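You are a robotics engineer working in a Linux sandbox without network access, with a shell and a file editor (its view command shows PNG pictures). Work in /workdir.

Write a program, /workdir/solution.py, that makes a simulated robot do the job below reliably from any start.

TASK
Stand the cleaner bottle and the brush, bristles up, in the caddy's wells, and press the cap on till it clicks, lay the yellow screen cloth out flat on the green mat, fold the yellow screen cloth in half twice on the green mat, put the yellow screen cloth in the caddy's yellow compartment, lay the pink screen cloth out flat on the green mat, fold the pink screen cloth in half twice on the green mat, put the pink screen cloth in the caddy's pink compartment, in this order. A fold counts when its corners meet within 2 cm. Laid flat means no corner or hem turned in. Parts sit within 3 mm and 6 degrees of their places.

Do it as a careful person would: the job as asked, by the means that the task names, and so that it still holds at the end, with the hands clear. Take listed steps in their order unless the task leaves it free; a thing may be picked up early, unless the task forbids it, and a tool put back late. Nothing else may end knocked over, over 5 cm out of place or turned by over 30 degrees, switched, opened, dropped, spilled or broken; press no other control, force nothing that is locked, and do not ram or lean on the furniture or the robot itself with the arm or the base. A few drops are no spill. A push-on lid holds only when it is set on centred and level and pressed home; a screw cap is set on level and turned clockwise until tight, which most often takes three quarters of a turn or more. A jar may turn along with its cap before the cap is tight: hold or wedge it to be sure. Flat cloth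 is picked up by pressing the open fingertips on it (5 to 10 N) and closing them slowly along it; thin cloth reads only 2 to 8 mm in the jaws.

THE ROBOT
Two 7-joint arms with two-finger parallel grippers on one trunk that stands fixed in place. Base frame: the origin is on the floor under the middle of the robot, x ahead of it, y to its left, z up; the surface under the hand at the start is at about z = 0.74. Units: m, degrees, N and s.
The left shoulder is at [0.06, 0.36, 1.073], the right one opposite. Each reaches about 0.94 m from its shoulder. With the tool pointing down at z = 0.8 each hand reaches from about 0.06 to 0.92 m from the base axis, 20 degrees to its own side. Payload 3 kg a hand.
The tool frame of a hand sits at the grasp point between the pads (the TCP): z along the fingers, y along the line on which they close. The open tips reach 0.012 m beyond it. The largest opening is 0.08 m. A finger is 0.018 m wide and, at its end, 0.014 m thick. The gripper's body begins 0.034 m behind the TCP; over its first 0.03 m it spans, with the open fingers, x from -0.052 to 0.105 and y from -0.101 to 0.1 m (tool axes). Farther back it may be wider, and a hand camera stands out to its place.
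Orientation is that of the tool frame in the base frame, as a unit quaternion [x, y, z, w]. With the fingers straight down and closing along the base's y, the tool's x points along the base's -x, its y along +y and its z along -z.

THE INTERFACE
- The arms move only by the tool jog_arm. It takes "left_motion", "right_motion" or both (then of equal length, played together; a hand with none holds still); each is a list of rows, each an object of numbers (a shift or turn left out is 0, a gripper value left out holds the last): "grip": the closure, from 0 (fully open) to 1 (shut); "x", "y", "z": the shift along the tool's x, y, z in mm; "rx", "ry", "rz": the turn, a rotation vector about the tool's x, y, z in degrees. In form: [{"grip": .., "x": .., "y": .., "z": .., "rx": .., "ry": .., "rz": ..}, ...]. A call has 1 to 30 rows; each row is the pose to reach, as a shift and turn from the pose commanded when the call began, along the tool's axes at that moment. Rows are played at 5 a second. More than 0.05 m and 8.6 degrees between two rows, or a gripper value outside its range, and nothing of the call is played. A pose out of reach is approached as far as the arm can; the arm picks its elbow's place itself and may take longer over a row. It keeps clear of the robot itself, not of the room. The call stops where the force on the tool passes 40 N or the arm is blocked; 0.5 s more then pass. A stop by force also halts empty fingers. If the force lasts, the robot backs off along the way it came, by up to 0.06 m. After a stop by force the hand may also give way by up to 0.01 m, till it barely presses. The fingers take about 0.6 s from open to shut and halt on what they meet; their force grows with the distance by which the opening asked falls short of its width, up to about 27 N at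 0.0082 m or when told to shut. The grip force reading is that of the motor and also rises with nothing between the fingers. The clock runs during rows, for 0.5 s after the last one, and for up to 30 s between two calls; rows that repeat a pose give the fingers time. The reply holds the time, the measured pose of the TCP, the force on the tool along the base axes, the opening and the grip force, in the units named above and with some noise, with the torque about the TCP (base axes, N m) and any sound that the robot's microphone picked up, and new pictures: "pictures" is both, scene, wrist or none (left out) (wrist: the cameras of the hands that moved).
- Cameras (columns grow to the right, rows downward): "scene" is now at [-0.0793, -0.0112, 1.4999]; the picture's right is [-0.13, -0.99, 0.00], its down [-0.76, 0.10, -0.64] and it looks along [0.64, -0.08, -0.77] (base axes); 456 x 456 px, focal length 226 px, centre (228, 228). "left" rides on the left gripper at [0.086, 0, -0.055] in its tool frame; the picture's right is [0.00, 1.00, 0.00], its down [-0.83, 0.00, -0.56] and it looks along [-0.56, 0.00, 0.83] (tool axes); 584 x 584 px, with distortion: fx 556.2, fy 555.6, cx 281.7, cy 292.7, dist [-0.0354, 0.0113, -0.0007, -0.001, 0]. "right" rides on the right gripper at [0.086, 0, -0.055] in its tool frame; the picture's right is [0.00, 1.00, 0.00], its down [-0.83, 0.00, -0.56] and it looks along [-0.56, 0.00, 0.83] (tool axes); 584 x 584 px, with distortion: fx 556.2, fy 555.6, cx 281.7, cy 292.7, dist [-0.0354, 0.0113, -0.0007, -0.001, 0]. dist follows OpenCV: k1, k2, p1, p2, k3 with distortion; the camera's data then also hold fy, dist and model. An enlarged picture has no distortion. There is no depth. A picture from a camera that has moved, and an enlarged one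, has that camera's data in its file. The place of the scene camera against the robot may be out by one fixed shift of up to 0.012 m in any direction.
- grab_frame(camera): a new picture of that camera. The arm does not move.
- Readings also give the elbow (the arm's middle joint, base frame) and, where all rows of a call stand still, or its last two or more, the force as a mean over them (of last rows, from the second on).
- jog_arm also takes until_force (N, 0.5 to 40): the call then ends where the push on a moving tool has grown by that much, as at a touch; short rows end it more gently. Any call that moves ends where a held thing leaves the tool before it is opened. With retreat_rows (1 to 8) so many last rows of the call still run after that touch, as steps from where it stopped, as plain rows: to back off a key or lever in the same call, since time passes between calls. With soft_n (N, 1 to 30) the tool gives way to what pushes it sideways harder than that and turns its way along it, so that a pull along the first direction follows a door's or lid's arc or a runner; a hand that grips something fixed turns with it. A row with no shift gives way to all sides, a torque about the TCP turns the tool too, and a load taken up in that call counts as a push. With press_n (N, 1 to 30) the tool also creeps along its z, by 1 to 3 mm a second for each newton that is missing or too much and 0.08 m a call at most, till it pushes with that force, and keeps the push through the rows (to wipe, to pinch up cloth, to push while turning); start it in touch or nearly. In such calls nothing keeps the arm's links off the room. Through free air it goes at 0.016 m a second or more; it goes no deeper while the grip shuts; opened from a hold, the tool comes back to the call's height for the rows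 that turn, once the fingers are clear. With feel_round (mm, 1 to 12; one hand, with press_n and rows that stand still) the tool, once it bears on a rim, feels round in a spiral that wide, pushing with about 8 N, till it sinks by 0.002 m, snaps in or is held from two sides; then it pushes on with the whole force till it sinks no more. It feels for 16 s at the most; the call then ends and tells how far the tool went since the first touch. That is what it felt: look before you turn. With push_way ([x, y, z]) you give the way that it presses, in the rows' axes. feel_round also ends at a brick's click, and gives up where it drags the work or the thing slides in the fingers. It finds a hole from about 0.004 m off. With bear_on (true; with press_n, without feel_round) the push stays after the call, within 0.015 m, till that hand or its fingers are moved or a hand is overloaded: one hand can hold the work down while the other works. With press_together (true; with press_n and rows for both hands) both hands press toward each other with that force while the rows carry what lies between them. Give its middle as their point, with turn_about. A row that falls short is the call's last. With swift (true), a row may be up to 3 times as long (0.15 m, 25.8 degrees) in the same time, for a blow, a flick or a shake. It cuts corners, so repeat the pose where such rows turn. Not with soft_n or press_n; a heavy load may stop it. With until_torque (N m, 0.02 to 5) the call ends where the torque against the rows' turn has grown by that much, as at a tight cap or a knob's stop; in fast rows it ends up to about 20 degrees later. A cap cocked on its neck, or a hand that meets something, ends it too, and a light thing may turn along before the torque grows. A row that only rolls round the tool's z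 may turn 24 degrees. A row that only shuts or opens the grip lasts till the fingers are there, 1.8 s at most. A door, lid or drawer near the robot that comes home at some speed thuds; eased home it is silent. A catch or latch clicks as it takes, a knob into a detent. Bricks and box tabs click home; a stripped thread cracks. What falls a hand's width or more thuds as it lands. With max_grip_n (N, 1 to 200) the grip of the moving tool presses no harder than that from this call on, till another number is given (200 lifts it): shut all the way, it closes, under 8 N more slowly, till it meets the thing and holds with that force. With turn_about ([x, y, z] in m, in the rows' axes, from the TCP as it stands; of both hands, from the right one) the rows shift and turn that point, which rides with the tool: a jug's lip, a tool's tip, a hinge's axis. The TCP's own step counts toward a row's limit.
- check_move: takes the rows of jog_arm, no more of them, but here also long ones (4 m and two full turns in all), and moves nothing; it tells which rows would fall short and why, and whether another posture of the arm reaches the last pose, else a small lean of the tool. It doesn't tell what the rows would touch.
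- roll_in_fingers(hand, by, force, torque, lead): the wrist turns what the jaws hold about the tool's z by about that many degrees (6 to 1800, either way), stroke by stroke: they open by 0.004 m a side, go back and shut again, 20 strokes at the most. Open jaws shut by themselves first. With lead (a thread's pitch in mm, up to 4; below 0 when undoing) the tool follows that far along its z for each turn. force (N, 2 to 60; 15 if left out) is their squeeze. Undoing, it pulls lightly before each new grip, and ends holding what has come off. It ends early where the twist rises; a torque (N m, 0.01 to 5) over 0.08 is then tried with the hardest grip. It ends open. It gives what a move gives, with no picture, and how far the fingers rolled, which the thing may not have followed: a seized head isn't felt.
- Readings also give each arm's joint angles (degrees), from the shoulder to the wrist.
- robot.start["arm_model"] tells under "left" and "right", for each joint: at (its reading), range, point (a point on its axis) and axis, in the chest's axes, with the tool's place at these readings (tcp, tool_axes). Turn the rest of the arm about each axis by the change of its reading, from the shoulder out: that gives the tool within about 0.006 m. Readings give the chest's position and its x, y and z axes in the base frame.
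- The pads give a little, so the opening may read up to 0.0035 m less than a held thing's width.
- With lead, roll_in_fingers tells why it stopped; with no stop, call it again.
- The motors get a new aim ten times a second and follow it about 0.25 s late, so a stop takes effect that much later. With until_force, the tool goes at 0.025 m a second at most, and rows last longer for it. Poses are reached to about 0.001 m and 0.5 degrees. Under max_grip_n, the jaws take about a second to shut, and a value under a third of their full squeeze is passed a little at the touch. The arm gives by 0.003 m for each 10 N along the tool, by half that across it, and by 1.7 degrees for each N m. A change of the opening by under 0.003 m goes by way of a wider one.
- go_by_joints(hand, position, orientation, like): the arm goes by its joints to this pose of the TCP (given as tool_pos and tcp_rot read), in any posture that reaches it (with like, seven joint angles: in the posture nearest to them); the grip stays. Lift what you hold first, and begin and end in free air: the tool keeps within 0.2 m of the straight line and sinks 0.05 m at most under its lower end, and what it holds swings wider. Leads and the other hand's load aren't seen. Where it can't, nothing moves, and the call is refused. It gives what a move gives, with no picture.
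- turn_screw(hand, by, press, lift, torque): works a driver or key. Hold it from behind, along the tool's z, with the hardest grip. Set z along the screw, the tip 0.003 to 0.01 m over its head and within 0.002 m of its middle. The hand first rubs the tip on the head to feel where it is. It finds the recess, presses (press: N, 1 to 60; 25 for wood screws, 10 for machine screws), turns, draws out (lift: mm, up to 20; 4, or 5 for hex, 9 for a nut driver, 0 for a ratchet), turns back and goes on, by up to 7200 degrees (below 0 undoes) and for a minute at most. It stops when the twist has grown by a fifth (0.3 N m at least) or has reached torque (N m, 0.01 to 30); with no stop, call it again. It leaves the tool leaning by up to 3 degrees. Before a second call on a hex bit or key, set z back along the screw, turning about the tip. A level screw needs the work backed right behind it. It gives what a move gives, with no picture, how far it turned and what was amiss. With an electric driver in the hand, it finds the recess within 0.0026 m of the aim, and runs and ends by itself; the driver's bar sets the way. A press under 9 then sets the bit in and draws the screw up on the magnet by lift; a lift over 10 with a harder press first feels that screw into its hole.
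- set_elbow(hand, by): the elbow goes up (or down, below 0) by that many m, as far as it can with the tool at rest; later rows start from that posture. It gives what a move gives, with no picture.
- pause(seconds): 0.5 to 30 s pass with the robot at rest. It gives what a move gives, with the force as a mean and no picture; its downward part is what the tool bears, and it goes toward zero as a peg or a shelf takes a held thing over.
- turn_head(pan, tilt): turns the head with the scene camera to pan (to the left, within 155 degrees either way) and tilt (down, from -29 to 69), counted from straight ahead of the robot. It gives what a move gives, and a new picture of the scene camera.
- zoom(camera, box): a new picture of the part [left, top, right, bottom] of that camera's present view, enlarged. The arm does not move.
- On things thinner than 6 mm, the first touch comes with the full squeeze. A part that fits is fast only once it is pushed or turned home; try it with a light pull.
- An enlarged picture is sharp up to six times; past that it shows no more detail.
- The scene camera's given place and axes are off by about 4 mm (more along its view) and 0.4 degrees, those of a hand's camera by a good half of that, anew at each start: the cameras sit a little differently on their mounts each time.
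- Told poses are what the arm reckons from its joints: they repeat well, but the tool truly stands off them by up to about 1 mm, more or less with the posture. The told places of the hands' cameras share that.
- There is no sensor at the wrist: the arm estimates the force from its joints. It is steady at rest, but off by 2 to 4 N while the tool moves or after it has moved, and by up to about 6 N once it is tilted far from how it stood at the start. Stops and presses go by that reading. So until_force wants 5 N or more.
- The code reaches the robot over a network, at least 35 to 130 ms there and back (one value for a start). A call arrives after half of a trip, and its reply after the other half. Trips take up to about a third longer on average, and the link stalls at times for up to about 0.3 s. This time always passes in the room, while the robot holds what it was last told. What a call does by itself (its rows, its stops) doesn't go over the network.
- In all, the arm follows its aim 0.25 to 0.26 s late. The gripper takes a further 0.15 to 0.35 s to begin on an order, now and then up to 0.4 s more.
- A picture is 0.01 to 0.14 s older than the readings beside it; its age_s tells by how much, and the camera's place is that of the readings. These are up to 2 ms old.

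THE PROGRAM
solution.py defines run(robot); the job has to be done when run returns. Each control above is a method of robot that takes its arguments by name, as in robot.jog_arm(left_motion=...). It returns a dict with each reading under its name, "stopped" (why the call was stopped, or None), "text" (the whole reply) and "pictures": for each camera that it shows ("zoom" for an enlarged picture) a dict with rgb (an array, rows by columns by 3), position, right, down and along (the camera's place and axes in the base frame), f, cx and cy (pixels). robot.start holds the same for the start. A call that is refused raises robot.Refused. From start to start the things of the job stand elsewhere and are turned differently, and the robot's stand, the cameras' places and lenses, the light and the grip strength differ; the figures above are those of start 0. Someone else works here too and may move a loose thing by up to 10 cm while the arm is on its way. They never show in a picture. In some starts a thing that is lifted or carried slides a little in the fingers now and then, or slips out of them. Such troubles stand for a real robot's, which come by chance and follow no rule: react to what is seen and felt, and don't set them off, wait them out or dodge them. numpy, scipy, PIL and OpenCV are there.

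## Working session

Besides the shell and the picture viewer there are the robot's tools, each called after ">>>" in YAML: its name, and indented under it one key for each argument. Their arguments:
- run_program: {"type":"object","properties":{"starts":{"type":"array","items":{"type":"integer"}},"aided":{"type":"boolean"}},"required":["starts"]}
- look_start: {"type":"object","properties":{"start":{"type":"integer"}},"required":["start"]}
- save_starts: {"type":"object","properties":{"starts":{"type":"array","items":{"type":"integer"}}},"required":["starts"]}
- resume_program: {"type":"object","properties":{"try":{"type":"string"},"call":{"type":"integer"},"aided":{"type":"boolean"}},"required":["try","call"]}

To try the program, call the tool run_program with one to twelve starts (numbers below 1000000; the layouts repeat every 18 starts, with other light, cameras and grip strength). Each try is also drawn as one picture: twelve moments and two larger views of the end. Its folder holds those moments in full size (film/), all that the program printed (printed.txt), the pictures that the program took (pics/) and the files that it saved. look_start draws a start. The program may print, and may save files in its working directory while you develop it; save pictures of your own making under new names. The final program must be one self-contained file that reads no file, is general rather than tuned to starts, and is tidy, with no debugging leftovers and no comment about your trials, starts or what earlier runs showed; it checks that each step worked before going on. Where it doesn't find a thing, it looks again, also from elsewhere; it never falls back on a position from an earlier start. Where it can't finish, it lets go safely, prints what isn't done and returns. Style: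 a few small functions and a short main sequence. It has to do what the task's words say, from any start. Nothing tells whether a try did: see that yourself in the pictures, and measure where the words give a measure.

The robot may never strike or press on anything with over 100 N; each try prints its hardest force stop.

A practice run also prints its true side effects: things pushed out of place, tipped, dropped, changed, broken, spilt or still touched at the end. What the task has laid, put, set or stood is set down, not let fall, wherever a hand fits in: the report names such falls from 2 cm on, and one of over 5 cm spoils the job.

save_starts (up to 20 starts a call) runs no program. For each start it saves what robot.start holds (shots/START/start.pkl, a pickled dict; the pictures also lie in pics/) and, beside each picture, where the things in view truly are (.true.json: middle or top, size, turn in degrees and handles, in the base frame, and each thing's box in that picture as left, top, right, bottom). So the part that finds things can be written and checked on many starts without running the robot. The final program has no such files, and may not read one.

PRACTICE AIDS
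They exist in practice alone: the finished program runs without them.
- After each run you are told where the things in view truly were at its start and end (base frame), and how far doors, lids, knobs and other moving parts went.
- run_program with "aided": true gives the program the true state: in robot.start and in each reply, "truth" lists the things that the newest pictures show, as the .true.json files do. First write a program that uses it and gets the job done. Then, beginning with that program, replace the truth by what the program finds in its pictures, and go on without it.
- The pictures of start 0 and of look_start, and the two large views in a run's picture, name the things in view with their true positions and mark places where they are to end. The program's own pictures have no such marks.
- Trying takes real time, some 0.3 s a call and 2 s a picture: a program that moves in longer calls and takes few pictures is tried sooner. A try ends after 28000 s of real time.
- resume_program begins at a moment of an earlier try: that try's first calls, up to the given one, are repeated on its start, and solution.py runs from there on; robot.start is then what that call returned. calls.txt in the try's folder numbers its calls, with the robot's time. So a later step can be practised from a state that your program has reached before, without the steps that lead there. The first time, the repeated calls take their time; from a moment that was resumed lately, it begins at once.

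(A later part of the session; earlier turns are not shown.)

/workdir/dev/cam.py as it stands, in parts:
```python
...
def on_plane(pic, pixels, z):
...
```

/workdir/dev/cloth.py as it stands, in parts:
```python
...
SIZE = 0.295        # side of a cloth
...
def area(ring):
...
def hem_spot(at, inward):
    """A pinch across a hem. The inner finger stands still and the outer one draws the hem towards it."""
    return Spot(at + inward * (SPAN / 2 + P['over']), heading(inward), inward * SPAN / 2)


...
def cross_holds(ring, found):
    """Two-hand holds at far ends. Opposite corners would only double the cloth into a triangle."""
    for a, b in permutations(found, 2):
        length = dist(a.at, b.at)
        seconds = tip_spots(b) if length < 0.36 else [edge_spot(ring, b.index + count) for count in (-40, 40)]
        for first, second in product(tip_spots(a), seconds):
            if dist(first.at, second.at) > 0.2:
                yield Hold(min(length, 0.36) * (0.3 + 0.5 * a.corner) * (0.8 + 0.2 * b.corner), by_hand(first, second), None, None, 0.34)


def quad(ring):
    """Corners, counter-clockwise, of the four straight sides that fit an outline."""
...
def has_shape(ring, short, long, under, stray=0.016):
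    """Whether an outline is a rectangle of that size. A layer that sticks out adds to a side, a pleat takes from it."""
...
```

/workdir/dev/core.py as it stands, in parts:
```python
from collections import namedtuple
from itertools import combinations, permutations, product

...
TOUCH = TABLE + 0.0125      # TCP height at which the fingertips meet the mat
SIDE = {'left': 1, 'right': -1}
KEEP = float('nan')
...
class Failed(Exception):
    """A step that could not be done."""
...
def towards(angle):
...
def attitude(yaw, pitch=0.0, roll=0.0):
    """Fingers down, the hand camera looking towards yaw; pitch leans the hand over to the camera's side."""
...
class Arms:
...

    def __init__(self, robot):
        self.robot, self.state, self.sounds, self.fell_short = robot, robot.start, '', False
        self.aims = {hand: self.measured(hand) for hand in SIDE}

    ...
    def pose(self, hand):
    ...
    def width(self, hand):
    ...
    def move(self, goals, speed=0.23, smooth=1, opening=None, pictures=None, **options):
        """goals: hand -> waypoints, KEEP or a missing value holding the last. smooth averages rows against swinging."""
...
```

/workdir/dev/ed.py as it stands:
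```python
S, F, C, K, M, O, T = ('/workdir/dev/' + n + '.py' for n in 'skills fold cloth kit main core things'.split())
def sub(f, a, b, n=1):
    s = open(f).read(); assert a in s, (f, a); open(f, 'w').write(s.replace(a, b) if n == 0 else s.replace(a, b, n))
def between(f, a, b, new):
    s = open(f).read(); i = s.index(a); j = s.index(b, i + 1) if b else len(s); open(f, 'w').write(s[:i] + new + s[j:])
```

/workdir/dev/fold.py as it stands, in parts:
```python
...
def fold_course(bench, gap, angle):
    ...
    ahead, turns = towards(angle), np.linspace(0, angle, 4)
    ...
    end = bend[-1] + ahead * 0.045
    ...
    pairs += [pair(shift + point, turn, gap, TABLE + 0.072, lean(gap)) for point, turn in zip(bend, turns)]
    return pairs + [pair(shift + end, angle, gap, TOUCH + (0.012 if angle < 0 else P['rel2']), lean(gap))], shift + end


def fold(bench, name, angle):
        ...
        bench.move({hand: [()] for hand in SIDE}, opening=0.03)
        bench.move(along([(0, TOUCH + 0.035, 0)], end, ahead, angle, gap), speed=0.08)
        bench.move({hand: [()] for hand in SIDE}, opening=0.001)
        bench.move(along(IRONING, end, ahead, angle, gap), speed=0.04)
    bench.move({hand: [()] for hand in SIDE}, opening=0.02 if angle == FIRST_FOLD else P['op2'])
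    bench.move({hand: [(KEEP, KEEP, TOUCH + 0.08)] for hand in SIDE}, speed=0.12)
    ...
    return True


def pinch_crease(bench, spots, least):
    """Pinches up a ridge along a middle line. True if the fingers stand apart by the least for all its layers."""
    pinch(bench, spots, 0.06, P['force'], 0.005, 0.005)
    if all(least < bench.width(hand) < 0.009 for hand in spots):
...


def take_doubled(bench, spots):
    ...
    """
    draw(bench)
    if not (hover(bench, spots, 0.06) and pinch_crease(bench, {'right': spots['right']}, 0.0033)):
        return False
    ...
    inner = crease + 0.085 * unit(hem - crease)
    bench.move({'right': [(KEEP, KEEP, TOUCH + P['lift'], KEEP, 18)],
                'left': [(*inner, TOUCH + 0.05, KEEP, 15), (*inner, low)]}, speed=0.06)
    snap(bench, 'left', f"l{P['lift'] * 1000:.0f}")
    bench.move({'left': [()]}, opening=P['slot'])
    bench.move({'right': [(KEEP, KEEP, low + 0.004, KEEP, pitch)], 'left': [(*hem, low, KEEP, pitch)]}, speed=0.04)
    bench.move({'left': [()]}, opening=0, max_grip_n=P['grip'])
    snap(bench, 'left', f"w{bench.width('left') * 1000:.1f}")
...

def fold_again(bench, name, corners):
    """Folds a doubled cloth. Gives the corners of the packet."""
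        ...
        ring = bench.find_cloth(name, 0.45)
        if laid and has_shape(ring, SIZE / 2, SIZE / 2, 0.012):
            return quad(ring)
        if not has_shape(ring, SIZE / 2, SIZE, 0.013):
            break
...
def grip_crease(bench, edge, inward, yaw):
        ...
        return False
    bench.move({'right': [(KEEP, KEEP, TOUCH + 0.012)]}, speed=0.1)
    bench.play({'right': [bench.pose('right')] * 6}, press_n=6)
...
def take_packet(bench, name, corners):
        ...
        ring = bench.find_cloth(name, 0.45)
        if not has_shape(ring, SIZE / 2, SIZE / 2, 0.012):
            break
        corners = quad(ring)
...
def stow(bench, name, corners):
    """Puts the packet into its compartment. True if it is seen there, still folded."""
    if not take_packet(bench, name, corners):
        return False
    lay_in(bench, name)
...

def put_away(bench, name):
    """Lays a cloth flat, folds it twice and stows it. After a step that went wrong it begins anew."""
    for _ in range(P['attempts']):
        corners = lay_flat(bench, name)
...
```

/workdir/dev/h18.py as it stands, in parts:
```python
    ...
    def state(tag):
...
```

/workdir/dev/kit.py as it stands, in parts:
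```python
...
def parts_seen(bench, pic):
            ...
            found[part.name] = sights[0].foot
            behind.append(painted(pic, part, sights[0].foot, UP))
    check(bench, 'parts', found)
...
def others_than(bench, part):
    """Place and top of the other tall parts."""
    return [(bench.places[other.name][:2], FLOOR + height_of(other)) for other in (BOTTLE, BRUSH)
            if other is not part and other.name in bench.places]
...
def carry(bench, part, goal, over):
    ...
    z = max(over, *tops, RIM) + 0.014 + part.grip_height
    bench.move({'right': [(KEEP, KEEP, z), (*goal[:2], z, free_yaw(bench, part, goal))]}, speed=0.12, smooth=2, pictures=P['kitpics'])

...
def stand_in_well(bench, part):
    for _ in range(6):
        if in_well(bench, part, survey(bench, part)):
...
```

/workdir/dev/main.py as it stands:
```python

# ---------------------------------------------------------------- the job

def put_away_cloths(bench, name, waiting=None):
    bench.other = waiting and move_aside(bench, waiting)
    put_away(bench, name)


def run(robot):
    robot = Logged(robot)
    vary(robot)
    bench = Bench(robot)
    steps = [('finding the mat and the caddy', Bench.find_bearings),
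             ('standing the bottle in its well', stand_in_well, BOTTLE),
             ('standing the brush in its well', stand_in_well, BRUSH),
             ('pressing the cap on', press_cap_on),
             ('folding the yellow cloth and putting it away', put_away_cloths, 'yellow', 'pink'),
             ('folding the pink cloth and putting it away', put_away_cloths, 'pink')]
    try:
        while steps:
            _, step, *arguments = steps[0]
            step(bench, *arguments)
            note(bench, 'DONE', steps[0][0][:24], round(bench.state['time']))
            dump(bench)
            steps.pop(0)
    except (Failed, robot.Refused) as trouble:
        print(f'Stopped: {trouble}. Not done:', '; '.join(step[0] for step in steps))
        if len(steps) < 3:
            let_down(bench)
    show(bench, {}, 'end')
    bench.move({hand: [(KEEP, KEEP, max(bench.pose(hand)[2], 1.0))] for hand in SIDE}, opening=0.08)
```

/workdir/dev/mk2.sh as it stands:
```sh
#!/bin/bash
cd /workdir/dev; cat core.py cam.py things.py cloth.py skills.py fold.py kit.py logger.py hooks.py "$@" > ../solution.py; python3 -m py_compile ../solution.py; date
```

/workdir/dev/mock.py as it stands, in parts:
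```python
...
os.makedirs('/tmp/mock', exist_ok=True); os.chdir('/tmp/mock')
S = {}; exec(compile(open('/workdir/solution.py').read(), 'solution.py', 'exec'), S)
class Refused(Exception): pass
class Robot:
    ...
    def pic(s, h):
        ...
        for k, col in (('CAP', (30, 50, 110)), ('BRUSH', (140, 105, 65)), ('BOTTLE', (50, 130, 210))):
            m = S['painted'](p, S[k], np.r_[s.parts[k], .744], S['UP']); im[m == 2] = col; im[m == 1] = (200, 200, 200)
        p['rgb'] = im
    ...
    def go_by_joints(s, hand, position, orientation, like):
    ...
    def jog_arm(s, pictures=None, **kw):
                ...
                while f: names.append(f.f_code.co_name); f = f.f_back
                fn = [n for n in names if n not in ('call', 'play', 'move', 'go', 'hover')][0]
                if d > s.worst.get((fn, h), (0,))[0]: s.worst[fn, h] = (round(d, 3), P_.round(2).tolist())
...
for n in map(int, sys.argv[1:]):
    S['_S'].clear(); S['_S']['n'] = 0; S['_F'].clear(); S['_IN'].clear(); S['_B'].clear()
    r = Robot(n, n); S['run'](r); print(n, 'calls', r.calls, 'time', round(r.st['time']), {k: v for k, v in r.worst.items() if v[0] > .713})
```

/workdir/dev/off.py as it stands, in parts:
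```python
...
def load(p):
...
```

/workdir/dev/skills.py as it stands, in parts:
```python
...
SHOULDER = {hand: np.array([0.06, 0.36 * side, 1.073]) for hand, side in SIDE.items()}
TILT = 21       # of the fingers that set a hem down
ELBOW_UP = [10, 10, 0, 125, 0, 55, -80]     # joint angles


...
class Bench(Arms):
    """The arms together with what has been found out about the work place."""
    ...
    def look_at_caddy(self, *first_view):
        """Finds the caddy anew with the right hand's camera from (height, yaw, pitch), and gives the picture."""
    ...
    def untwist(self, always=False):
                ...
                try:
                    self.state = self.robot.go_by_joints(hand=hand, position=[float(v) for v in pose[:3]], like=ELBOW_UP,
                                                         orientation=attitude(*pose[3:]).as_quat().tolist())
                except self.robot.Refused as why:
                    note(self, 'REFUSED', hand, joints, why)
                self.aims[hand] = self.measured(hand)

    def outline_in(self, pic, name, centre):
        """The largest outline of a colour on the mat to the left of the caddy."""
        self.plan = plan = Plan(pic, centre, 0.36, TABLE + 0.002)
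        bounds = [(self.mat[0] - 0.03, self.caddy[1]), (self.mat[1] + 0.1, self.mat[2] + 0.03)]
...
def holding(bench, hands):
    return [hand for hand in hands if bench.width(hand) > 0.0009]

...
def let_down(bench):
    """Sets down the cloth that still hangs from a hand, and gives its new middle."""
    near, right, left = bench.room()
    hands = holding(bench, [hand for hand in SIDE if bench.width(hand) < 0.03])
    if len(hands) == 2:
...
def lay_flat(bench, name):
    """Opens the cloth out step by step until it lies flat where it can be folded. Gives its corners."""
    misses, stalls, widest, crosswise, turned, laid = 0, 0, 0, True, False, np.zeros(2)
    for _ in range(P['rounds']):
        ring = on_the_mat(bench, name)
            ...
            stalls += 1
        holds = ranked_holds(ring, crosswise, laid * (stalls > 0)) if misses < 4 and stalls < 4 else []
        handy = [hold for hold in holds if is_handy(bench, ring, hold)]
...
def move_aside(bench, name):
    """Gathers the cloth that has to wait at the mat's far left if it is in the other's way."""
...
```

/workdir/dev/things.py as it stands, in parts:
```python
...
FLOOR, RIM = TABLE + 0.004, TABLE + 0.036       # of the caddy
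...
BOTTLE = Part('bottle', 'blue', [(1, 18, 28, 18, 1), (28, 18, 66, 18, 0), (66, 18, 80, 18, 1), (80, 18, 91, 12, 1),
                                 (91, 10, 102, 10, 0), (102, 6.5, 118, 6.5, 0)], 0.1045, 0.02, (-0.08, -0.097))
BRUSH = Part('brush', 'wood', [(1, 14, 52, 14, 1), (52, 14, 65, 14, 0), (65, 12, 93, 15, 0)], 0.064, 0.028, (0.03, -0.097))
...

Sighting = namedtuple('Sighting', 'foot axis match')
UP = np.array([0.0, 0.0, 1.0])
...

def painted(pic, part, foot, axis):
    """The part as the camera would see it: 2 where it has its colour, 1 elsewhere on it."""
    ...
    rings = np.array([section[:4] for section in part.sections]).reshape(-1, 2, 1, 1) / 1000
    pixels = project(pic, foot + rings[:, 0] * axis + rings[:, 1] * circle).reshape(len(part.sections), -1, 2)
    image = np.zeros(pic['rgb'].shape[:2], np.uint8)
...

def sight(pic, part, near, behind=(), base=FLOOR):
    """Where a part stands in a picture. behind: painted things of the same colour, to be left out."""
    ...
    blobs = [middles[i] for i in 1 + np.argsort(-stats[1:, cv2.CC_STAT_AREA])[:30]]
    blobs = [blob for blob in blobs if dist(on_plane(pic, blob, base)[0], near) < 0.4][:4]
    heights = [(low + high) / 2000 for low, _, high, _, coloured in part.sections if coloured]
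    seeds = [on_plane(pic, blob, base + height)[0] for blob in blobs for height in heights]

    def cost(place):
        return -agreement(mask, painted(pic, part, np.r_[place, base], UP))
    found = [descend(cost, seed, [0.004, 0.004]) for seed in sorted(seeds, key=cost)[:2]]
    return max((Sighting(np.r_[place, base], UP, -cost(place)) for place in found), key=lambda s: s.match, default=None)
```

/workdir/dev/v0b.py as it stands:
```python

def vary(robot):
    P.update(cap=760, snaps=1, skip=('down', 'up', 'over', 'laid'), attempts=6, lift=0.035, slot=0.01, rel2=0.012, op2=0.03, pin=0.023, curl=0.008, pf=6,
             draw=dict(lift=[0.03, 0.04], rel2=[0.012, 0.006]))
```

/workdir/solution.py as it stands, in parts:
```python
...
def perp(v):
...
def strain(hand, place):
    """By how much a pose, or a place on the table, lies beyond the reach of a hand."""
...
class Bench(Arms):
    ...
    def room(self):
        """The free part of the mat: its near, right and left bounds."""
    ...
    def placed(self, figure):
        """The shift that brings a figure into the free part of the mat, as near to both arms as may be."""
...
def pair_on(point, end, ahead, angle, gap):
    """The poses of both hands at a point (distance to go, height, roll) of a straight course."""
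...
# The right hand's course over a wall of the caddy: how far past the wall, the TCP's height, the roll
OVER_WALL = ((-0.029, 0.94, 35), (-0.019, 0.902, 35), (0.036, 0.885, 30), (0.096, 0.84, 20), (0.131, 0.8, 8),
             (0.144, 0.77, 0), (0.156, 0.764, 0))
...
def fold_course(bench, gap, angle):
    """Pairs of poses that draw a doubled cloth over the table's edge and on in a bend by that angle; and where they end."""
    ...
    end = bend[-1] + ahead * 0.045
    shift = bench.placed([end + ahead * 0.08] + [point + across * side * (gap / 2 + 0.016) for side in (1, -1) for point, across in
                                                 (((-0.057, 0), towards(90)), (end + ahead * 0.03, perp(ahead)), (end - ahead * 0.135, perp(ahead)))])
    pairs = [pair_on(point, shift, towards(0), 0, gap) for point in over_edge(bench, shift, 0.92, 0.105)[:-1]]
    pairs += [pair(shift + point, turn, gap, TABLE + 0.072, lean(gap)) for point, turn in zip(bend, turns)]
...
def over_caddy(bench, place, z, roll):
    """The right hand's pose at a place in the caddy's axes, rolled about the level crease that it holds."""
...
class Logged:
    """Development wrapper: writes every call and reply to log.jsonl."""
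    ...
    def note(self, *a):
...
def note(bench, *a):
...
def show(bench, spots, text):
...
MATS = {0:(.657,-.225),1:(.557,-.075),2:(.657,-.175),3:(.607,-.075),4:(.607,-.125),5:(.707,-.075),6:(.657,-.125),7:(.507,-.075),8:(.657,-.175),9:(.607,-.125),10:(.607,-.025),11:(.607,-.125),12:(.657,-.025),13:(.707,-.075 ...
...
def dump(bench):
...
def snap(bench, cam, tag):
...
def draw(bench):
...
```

```bash
cd /workdir; python3 - <<'E'
exec(open('/workdir/dev/ed.py').read())
import re
# constants instead of P
s=open(C).read(); s=re.sub(r"P = dict\(.*\)\n","",s); open(C,'w').write(s)
sub(C,"SPAN / 2 + P['over']","SPAN / 2 + 0.01")
sub(C,"(0.3 + 0.5 * a.corner)","(0.38 + 0.42 * a.corner)")
sub(S,"P['grip']","GRIP"); sub(F,"P['grip']","GRIP")
sub(S,"TILT = 21       # of the fingers that set a hem down\n","TILT = 21       # of the fingers that set a hem down\nGRIP = 20       # on cloth, in N\n")
sub(S,"range(P['rounds'])","range(60)")
sub(S,"laid * (stalls > 0)","laid * (stalls > (area(ring) > 0.93 * SIZE ** 2))")
sub(S,"stalls < 4 else","stalls < 5 else")
sub(K,", pictures=P['kitpics']","")
sub(F,"TOUCH + (0.012 if angle < 0 else P['rel2'])","TOUCH + 0.012")
sub(F,"else P['op2']","else 0.03")
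sub(F,"P['force']","10")
sub(F,"TOUCH + P['lift']","TOUCH + 0.035")
sub(F,"""    snap(bench, 'left', f"l{P['lift'] * 1000:.0f}")\n""","")
sub(F,"opening=P['slot']","opening=0.01")
sub(F,"    draw(bench)\n","")
sub(F,"range(P['attempts'])","range(6)")
sub(S,"""    return [hand for hand in hands if bench.width(hand) > 0.0009]""","""    return [hand for hand in hands if 0.0009 < bench.width(hand) < 0.03]""")
sub(S,"hands = holding(bench, [hand for hand in SIDE if bench.width(hand) < 0.03])","hands = holding(bench, SIDE)")
sub(T,"Sighting = namedtuple('Sighting', 'foot axis match')","Sighting = namedtuple('Sighting', 'foot match')")
sub(T,"Sighting(np.r_[place, base], UP, -cost(place))","Sighting(np.r_[place, FLOOR], -cost(place))")
sub(T,"def sight(pic, part, near, behind=(), base=FLOOR):","def sight(pic, part, near, behind):")
sub(T,"on_plane(pic, blob, base)","on_plane(pic, blob, FLOOR)"); sub(T,"base + height","FLOOR + height"); sub(T,"np.r_[place, base], UP))","np.r_[place, FLOOR]))")
between(T,"def painted(","    rings =",'''def painted(pic, part, foot):
    """The standing part as the camera would see it: 2 where it has its colour, 1 elsewhere on it."""
    circle = np.array([(*towards(angle), 0) for angle in range(0, 360, 18)])
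''')
sub(T,"rings[:, 0] * axis","rings[:, 0] * UP")
sub(K,"painted(pic, part, sights[0].foot, UP)","painted(pic, part, sights[0].foot)")
sub('/workdir/dev/mock.py',"np.r_[s.parts[k], .744], S['UP'])","np.r_[s.parts[k], .744])")
# packet checks and a fresh look at the caddy
sub(F,"""        if laid and has_shape(ring, SIZE / 2, SIZE / 2, 0.012):
            return quad(ring)
""","""        if laid and is_packet(ring):
            return quad(ring)
""")
sub(F,"""def fold_again(""",'''def is_packet(ring):
    return has_shape(ring, SIZE / 2, SIZE / 2, 0.012, 0.011)


def fold_again(''')
sub(F,"        if not has_shape(ring, SIZE / 2, SIZE / 2, 0.012):\n","        if not is_packet(ring):\n")
sub(F,'''    """Puts the packet into its compartment. True if it is seen there, still folded."""
''','''    """Puts the packet into its compartment. True if it is seen there, still folded."""
    bench.look_at_caddy(0.47, 90, -26)
''')
between(F,"def put_away(",None,'''def put_away(bench, name, waiting=None):
    """Lays a cloth flat, folds it twice and stows it. After a step that went wrong it begins anew."""
    bench.other = waiting and move_aside(bench, waiting)
    for _ in range(6):
        corners = lay_flat(bench, name)
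        for step in (fold_in_half, fold_again):
            corners = None if corners is None else step(bench, name, corners)
        if corners is not None and stow(bench, name, corners):
            return
    raise Failed(f'the {name} cloth does not stay neatly folded')
''')
open(M,'w').write('''

# ---------------------------------------------------------------- the job

STEPS = (('finding the mat and the caddy', Bench.find_bearings),
         ('standing the bottle in its well', stand_in_well, BOTTLE),
         ('standing the brush in its well', stand_in_well, BRUSH),
         ('pressing the cap on', press_cap_on),
         ('folding the yellow cloth and putting it away', put_away, 'yellow', 'pink'),
         ('folding the pink cloth and putting it away', put_away, 'pink'))


def set_down_load(bench):
    """Sets down the part or the cloth that a hand still holds."""
    if bench.width('right') > 0.016 and bench.state['right_finger_force'] > 10:
        bench.move({'right': [(KEEP, KEEP, TOUCH + 0.02)]}, speed=0.025, until_force=6)
        bench.move({'right': [()]}, opening=0.05)
    elif holding(bench, SIDE):
        let_down(bench)


def run(robot):
    robot = Logged(robot)
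    vary(robot)
    bench = Bench(robot)
    for done, (_, step, *arguments) in enumerate(STEPS):
        try:
            step(bench, *arguments)
            note(bench, 'DONE', STEPS[done][0][:24], round(bench.state['time']))
            dump(bench)
        except (Failed, robot.Refused) as trouble:
            print(f'Stopped: {trouble}. Not done:', '; '.join(name for name, *_ in STEPS[done:]))
            set_down_load(bench)
            break
    show(bench, {}, 'end')
    bench.move({hand: [(KEEP, KEEP, max(bench.pose(hand)[2], 1.0))] for hand in SIDE}, opening=0.08)
''')
open('/workdir/dev/v0b.py','w').write('''
P = dict(cap=1e9, snaps=1, skip=('down', 'up', 'over', 'laid'))
def vary(robot): pass
''')
E
grep -n "P\[" dev/core.py dev/cam.py dev/things.py dev/cloth.py dev/skills.py dev/fold.py dev/kit.py dev/main.py
cat > dev/final.py <<'E'
"""Builds the tidy solution.py from the dev files."""
import re, ast
HEAD = '''"""Stands the bottle and the brush in the caddy, caps the bottle, then folds both screen cloths and puts them away.

Everything is found in the pictures of the hands' cameras. Each step is checked afterwards and redone if it went wrong.
Lengths are in m, angles in degrees, places in the base frame.
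"""
'''
src = HEAD + ''.join(open(f'/workdir/dev/{n}.py').read() for n in 'core cam things cloth skills fold kit main'.split())
HOOKS = {'note', 'show', 'seen', 'snap', 'now', 'draw', 'check', 'dump', 'vary'}
lines = src.split('\n'); drop = set()
for node in ast.walk(ast.parse(src)):
    if isinstance(node, ast.Expr) and isinstance(node.value, ast.Call) and getattr(node.value.func, 'id', None) in HOOKS:
        drop.update(range(node.lineno - 1, node.end_lineno))
src = '\n'.join(l for i, l in enumerate(lines) if i not in drop)
src = src.replace('    robot = Logged(robot)\n', '').replace('self.plan = plan = ', 'plan = ')
src = re.sub(r'\n{4,}', '\n\n\n', src)
tree = ast.parse(src)
names = [n.id for n in ast.walk(tree) if isinstance(n, ast.Name) and isinstance(n.ctx, ast.Load)] + [n.attr for n in ast.walk(tree) if isinstance(n, ast.Attribute)]
defined = [n.name for n in ast.walk(tree) if isinstance(n, (ast.FunctionDef, ast.ClassDef))] + [a.asname or a.name for n in ast.walk(tree) if isinstance(n, (ast.Import, ast.ImportFrom)) for a in n.names]
defined += [t.id for n in ast.walk(tree) if isinstance(n, ast.Name) and isinstance(n.ctx, ast.Store) for t in [n]]
print('unused', sorted({d for d in defined if d not in names} - {'run', '__init__', '_'}), 'lines', src.count('\n'), 'longest', max(map(len, src.split('\n'))))
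open('/workdir/solution.py', 'w').write(src)
E
python3 - <<'E'
exec(open('/workdir/dev/ed.py').read())
sub(S,"""                try:
                    self.state = self.robot.go_by_joints(hand=hand, position=[float(v) for v in pose[:3]], like=ELBOW_UP,
                                                         orientation=attitude(*pose[3:]).as_quat().tolist())
                except self.robot.Refused as why:
                    note(self, 'REFUSED', hand, joints, why)
""","""                with suppress(self.robot.Refused):
                    self.state = self.robot.go_by_joints(hand=hand, position=[float(v) for v in pose[:3]], like=ELBOW_UP,
                                                         orientation=attitude(*pose[3:]).as_quat().tolist())
""")
sub(O,"from itertools","from contextlib import suppress\nfrom itertools")
sub('/workdir/dev/mock.py',"    S['_S'].clear(); S['_S']['n'] = 0;","    S.setdefault('_S', {}).clear(); S['_S']['n'] = 0;")
sub('/workdir/dev/mock.py',"('call', 'play', 'move', 'go', 'hover')","('call', 'play', 'move', 'go', 'hover', 'jog_arm', 'reach', 'draw_along')")
E
python3 dev/final.py; time bash dev/mockall.sh; head -c 1500 runs/075_start96/calls.txt
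```

```text
unused [] lines 1468 longest 150
0 calls 290 time 659 {}
1 calls 295 time 652 {}
2 calls 167 time 373 {('slide', 'right'): (0.715, [0.75, 0.04, 0.76])}
3 calls 243 time 538 {}
4 calls 353 time 795 {('spread', 'right'): (0.726, [0.76, -0.03, 1.1])}
5 calls 196 time 430 {('grip_crease', 'right'): (0.717, [0.7, 0.11, 0.76]), ('lay_in', 'right'): (0.718, [0.95, -0.24, 0.94])}
6 calls 181 time 397 {('drag_out', 'left'): (0.741, [0.84, 0.3, 1.14])}
7 calls 261 time 573 {}
8 calls 166 time 366 {}
Stopped: the brush is not to be seen standing. Not done: standing the brush in its well; pressing the cap on; folding the yellow cloth and putting it away; folding the pink cloth and putting it away
9 calls 28 time 55 {}
10 calls 215 time 471 {('spread', 'right'): (0.719, [0.73, 0.04, 1.04])}
11 calls 283 time 633 {}
12 calls 324 time 723 {('spread', 'right'): (0.725, [0.74, -0.0, 1.1])}
13 calls 175 time 376 {('slide', 'right'): (0.715, [0.68, 0.13, 0.76]), ('grip_crease', 'right'): (0.723, [0.69, 0.13, 0.76]), ('lay_in', 'right'): (0.714, [0.94, -0.18, 0.94])}
14 calls 223 time 497 {}
15 calls 180 time 396 {}
16 calls 182 time 395 {('spread', 'right'): (0.714, [0.7, 0.05, 1.1])}
17 calls 239 time 538 {}
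1 5.2 s jog_arm
2 7.9 s jog_arm
3 10.6 s jog_arm
4 13.5 s jog_arm
5 15.4 s jog_arm
6 17.2 s jog_arm
7 19.8 s jog_arm
8 21.2 s jog_arm
9 22.4 s jog_arm
10 24.6 s jog_arm
11 27.7 s jog_arm
12 28.7 s jog_arm
13 29.7 s jog_arm
14 31.8 s jog_arm
15 33.2 s jog_arm
16 36.0 s jog_arm
17 37.7 s jog_arm
18 39.5 s jog_arm
19 42.4 s jog_arm
20 45.2 s jog_arm
21 46.5 s jog_arm
22 47.5 s jog_arm
23 50.3 s jog_arm
24 52.9 s jog_arm
25 55.3 s jog_arm
26 58.5 s jog_arm
27 60.7 s jog_arm
28 62.5 s jog_arm
29 66.1 s jog_arm
30 68.3 s jog_arm
31 69.6 s jog_arm
32 70.4 s jog_arm
33 72.7 s jog_arm
34 74.5 s jog_arm
35 77.3 s jog_arm
36 78.3 s jog_arm
37 82.4 s jog_arm
38 84.4 s jog_arm
39 89.2 s jog_arm
40 93.5 s jog_arm
41 95.8 s jog_arm
42 96.8 s jog_arm
43 99.8 s jog_arm
44 100.7 s jog_arm
45 102.9 s go_by_joints
46 105.2 s jog_arm
47 108.9 s jog_arm
48 110.7 s jog_arm
49 114.5 s jog_arm
50 116.8 s jog_arm
51 120.0 s jog_arm
52 121.5 s jog_arm
53 126.0 s jog_arm
54 127.8 s jog_arm
55 135.7 s jog_arm
56 136.9 s jog_arm
57 139.7 s jog_arm
58 143.0 s jog_arm
59 144.8 s jog_arm
60 148.6 s jog_arm
61 150.9 s jog_arm
62 153.9 s jog_arm
63 155.4 s jog_arm
64 159.2 s jog_arm
65 161.1 s jog_arm
66 168.9 s jog_arm
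67 169.9 s jog_arm
68 172.8 s jog_arm
69 175.5 s jog_arm
70 176.5 s jog_arm
71 180.4 s jog_arm
72 182.9 s jog_arm
73 186.3 s jog_arm
74 187.6 s jog_arm
75 192.0 s jog_arm
76 194.1 s jog_arm
77 201.9 s jog_arm
78 202.9 s jog_arm
79 205.8 s jog_arm
80 208.8 s jog_arm
81 210.0 s jog_arm
82 211.6 s
real	0m44.298s
user	1m22.189s
sys	0m2.546s
```

```bash
cd /workdir; python3 - <<'E'
import json, glob
S={}; exec(open('/workdir/solution.py').read(), S); globals().update({k:v for k,v in S.items() if not k.startswith('__')})
class B: pass
for s in (5,13,10,8,15):
    t=json.load(open(glob.glob(f'/workdir/shots/{s}/**/*scene.true.json', recursive=True)[0]))
    t=t if isinstance(t,list) else [v for v in t.values() if isinstance(v,list)][0]
    c=[a for a in t if a['name']=='cleaning caddy'][0]; b=B(); b.caddy=np.array([*c['centre'][:2],c['yaw']+90])
    print(s,b.caddy,[[round(0.711+strain('right',over_caddy(b,(0.193-past,0.0195),z,-roll)),3) for roll in (25,30,35,40,45)] for past,z in ((-0.029,0.94),(-0.019,0.902),(-0.025,0.93))])
for run,s in (('075',103),('071',95),('075',100)):
  for l in open(f'runs/{run}_start{s}/log.jsonl'):
    d=json.loads(l)
    if 'reply' in d and d['args'].get('press_n') and 'left_motion' not in d['args'] and d['args'].get('press_n')==6:
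        p=np.array(d['reply']['right_tool_pos']); q=p[:2]+0.022*towards(125)
        print(s,p,[round(0.711+strain('right',(*q,0.7525,y,-12,0)),3) for y in (125,-55)]); break
E
```

```text
5 [ 0.726 -0.244 -5.   ] [[np.float64(0.742), np.float64(0.729), np.float64(0.718), np.float64(0.708), np.float64(0.7)], [np.float64(0.732), np.float64(0.72), np.float64(0.71), np.float64(0.701), np.float64(0.693)], [np.float64(0.738), np.float64(0.725), np.float64(0.714), np.float64(0.705), np.float64(0.697)]]
13 [ 0.727 -0.235 10.   ] [[np.float64(0.737), np.float64(0.725), np.float64(0.714), np.float64(0.704), np.float64(0.697)], [np.float64(0.727), np.float64(0.716), np.float64(0.705), np.float64(0.697), np.float64(0.691)], [np.float64(0.733), np.float64(0.721), np.float64(0.71), np.float64(0.701), np.float64(0.694)]]
10 [ 0.677 -0.184  8.   ] [[np.float64(0.705), np.float64(0.692), np.float64(0.681), np.float64(0.671), np.float64(0.664)], [np.float64(0.695), np.float64(0.683), np.float64(0.673), np.float64(0.664), np.float64(0.657)], [np.float64(0.701), np.float64(0.688), np.float64(0.677), np.float64(0.668), np.float64(0.66)]]
8 [ 0.7   -0.334  5.   ] [[np.float64(0.697), np.float64(0.684), np.float64(0.673), np.float64(0.664), np.float64(0.657)], [np.float64(0.687), np.float64(0.675), np.float64(0.665), np.float64(0.657), np.float64(0.651)], [np.float64(0.693), np.float64(0.68), np.float64(0.67), np.float64(0.661), np.float64(0.654)]]
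15 [ 0.693 -0.237 14.   ] [[np.float64(0.701), np.float64(0.688), np.float64(0.677), np.float64(0.668), np.float64(0.661)], [np.float64(0.691), np.float64(0.679), np.float64(0.669), np.float64(0.661), np.float64(0.655)], [np.float64(0.697), np.float64(0.684), np.float64(0.674), np.float64(0.665), np.float64(0.658)]]
103 [0.6929 0.1193 0.7571] [np.float64(0.72), np.float64(0.715)]
100 [0.5951 0.1675 0.7577] [np.float64(0.686), np.float64(0.671)]
```

```bash
cd /workdir; python3 - <<'E'
exec(open('/workdir/dev/ed.py').read())
sub(F,"OVER_WALL = ((-0.029, 0.94, 35), (-0.019, 0.902, 35),","OVER_WALL = ((-0.029, 0.94, 40), (-0.019, 0.902, 38),")
between(F,"    shift = bench.placed([end + ahead * 0.08]","    pairs = [pair_on(",'''    middles = ((np.array([-0.057, 0]), towards(90)), (end + ahead * 0.03, perp(ahead)), (end - ahead * 0.135, perp(ahead)))
    swept = [middle + side * across * (gap / 2 + 0.016) for middle, across in middles for side in (1, -1)]
    shift = bench.placed([end + ahead * 0.08, *swept])
    shift[0] -= np.clip(1.3 * strain('right', shift + end + ahead * 0.025) + 0.012, 0, 0.02)       # to be taken up again
''')
sub('/workdir/dev/v0b.py','cap=1e9','cap=1250')
E
bash dev/mk2.sh main.py v0b.py; python3 - <<'E'
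import json, glob
S={}; exec(open('/workdir/solution.py').read(), S); globals().update({k:v for k,v in S.items() if not k.startswith('__')})
for s in (5,13,0,12,15,10,7):
    t=json.load(open(glob.glob(f'/workdir/shots/{s}/**/*scene.true.json', recursive=True)[0]))
    t=t if isinstance(t,list) else [v for v in t.values() if isinstance(v,list)][0]
    c=[a for a in t if a['name']=='cleaning caddy'][0]; b=Bench.__new__(Bench); b.caddy=np.array([*c['centre'][:2],c['yaw']+90])
    mx,my=MATS[s]; b.mat=(mx-.25,mx+.25,my+.585)
    o=[]
    for gap,ang in ((0.263,-45),(0.116,35)):
        pairs,end=fold_course(b,gap,ang); o.append((((pairs[4]['left'][0]+pairs[4]['right'][0])/2-b.room()[0]).round(3),end.round(3)))
    q=end+towards(35)*0.025+0.022*towards(125)
    print(s,o,[round(float(0.711+strain('right',(*q,0.7525,y,-12,0))),3) for y in (125,-55)])
E
python3 dev/mock.py 5 13 7 | cut -c1-250
```

```text
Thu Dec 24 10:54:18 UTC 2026
5 [(np.float64(0.057), array([0.686, 0.066])), (np.float64(0.057), array([0.668, 0.079]))] [0.7, 0.697]
13 [(np.float64(0.057), array([0.686, 0.09 ])), (np.float64(0.046), array([0.657, 0.103]))] [0.708, 0.702]
0 [(np.float64(0.057), array([ 0.636, -0.052])), (np.float64(0.057), array([0.618, 0.03 ]))] [0.632, 0.629]
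12 [(np.float64(0.057), array([0.636, 0.059])), (np.float64(0.057), array([0.618, 0.071]))] [0.658, 0.652]
15 [(np.float64(0.057), array([0.636, 0.1  ])), (np.float64(0.057), array([0.618, 0.112]))] [0.686, 0.677]
10 [(np.float64(0.057), array([0.589, 0.135])), (np.float64(0.057), array([0.571, 0.148]))] [0.68, 0.665]
7 [(np.float64(0.057), array([0.589, 0.064])), (np.float64(0.057), array([0.571, 0.076]))] [0.629, 0.619]
5 calls 206 time 452 {}
13 calls 277 time 604 {('spread', 'right'): (0.719, [0.73, 0.02, 1.1])}
7 calls 303 time 669 {}
```

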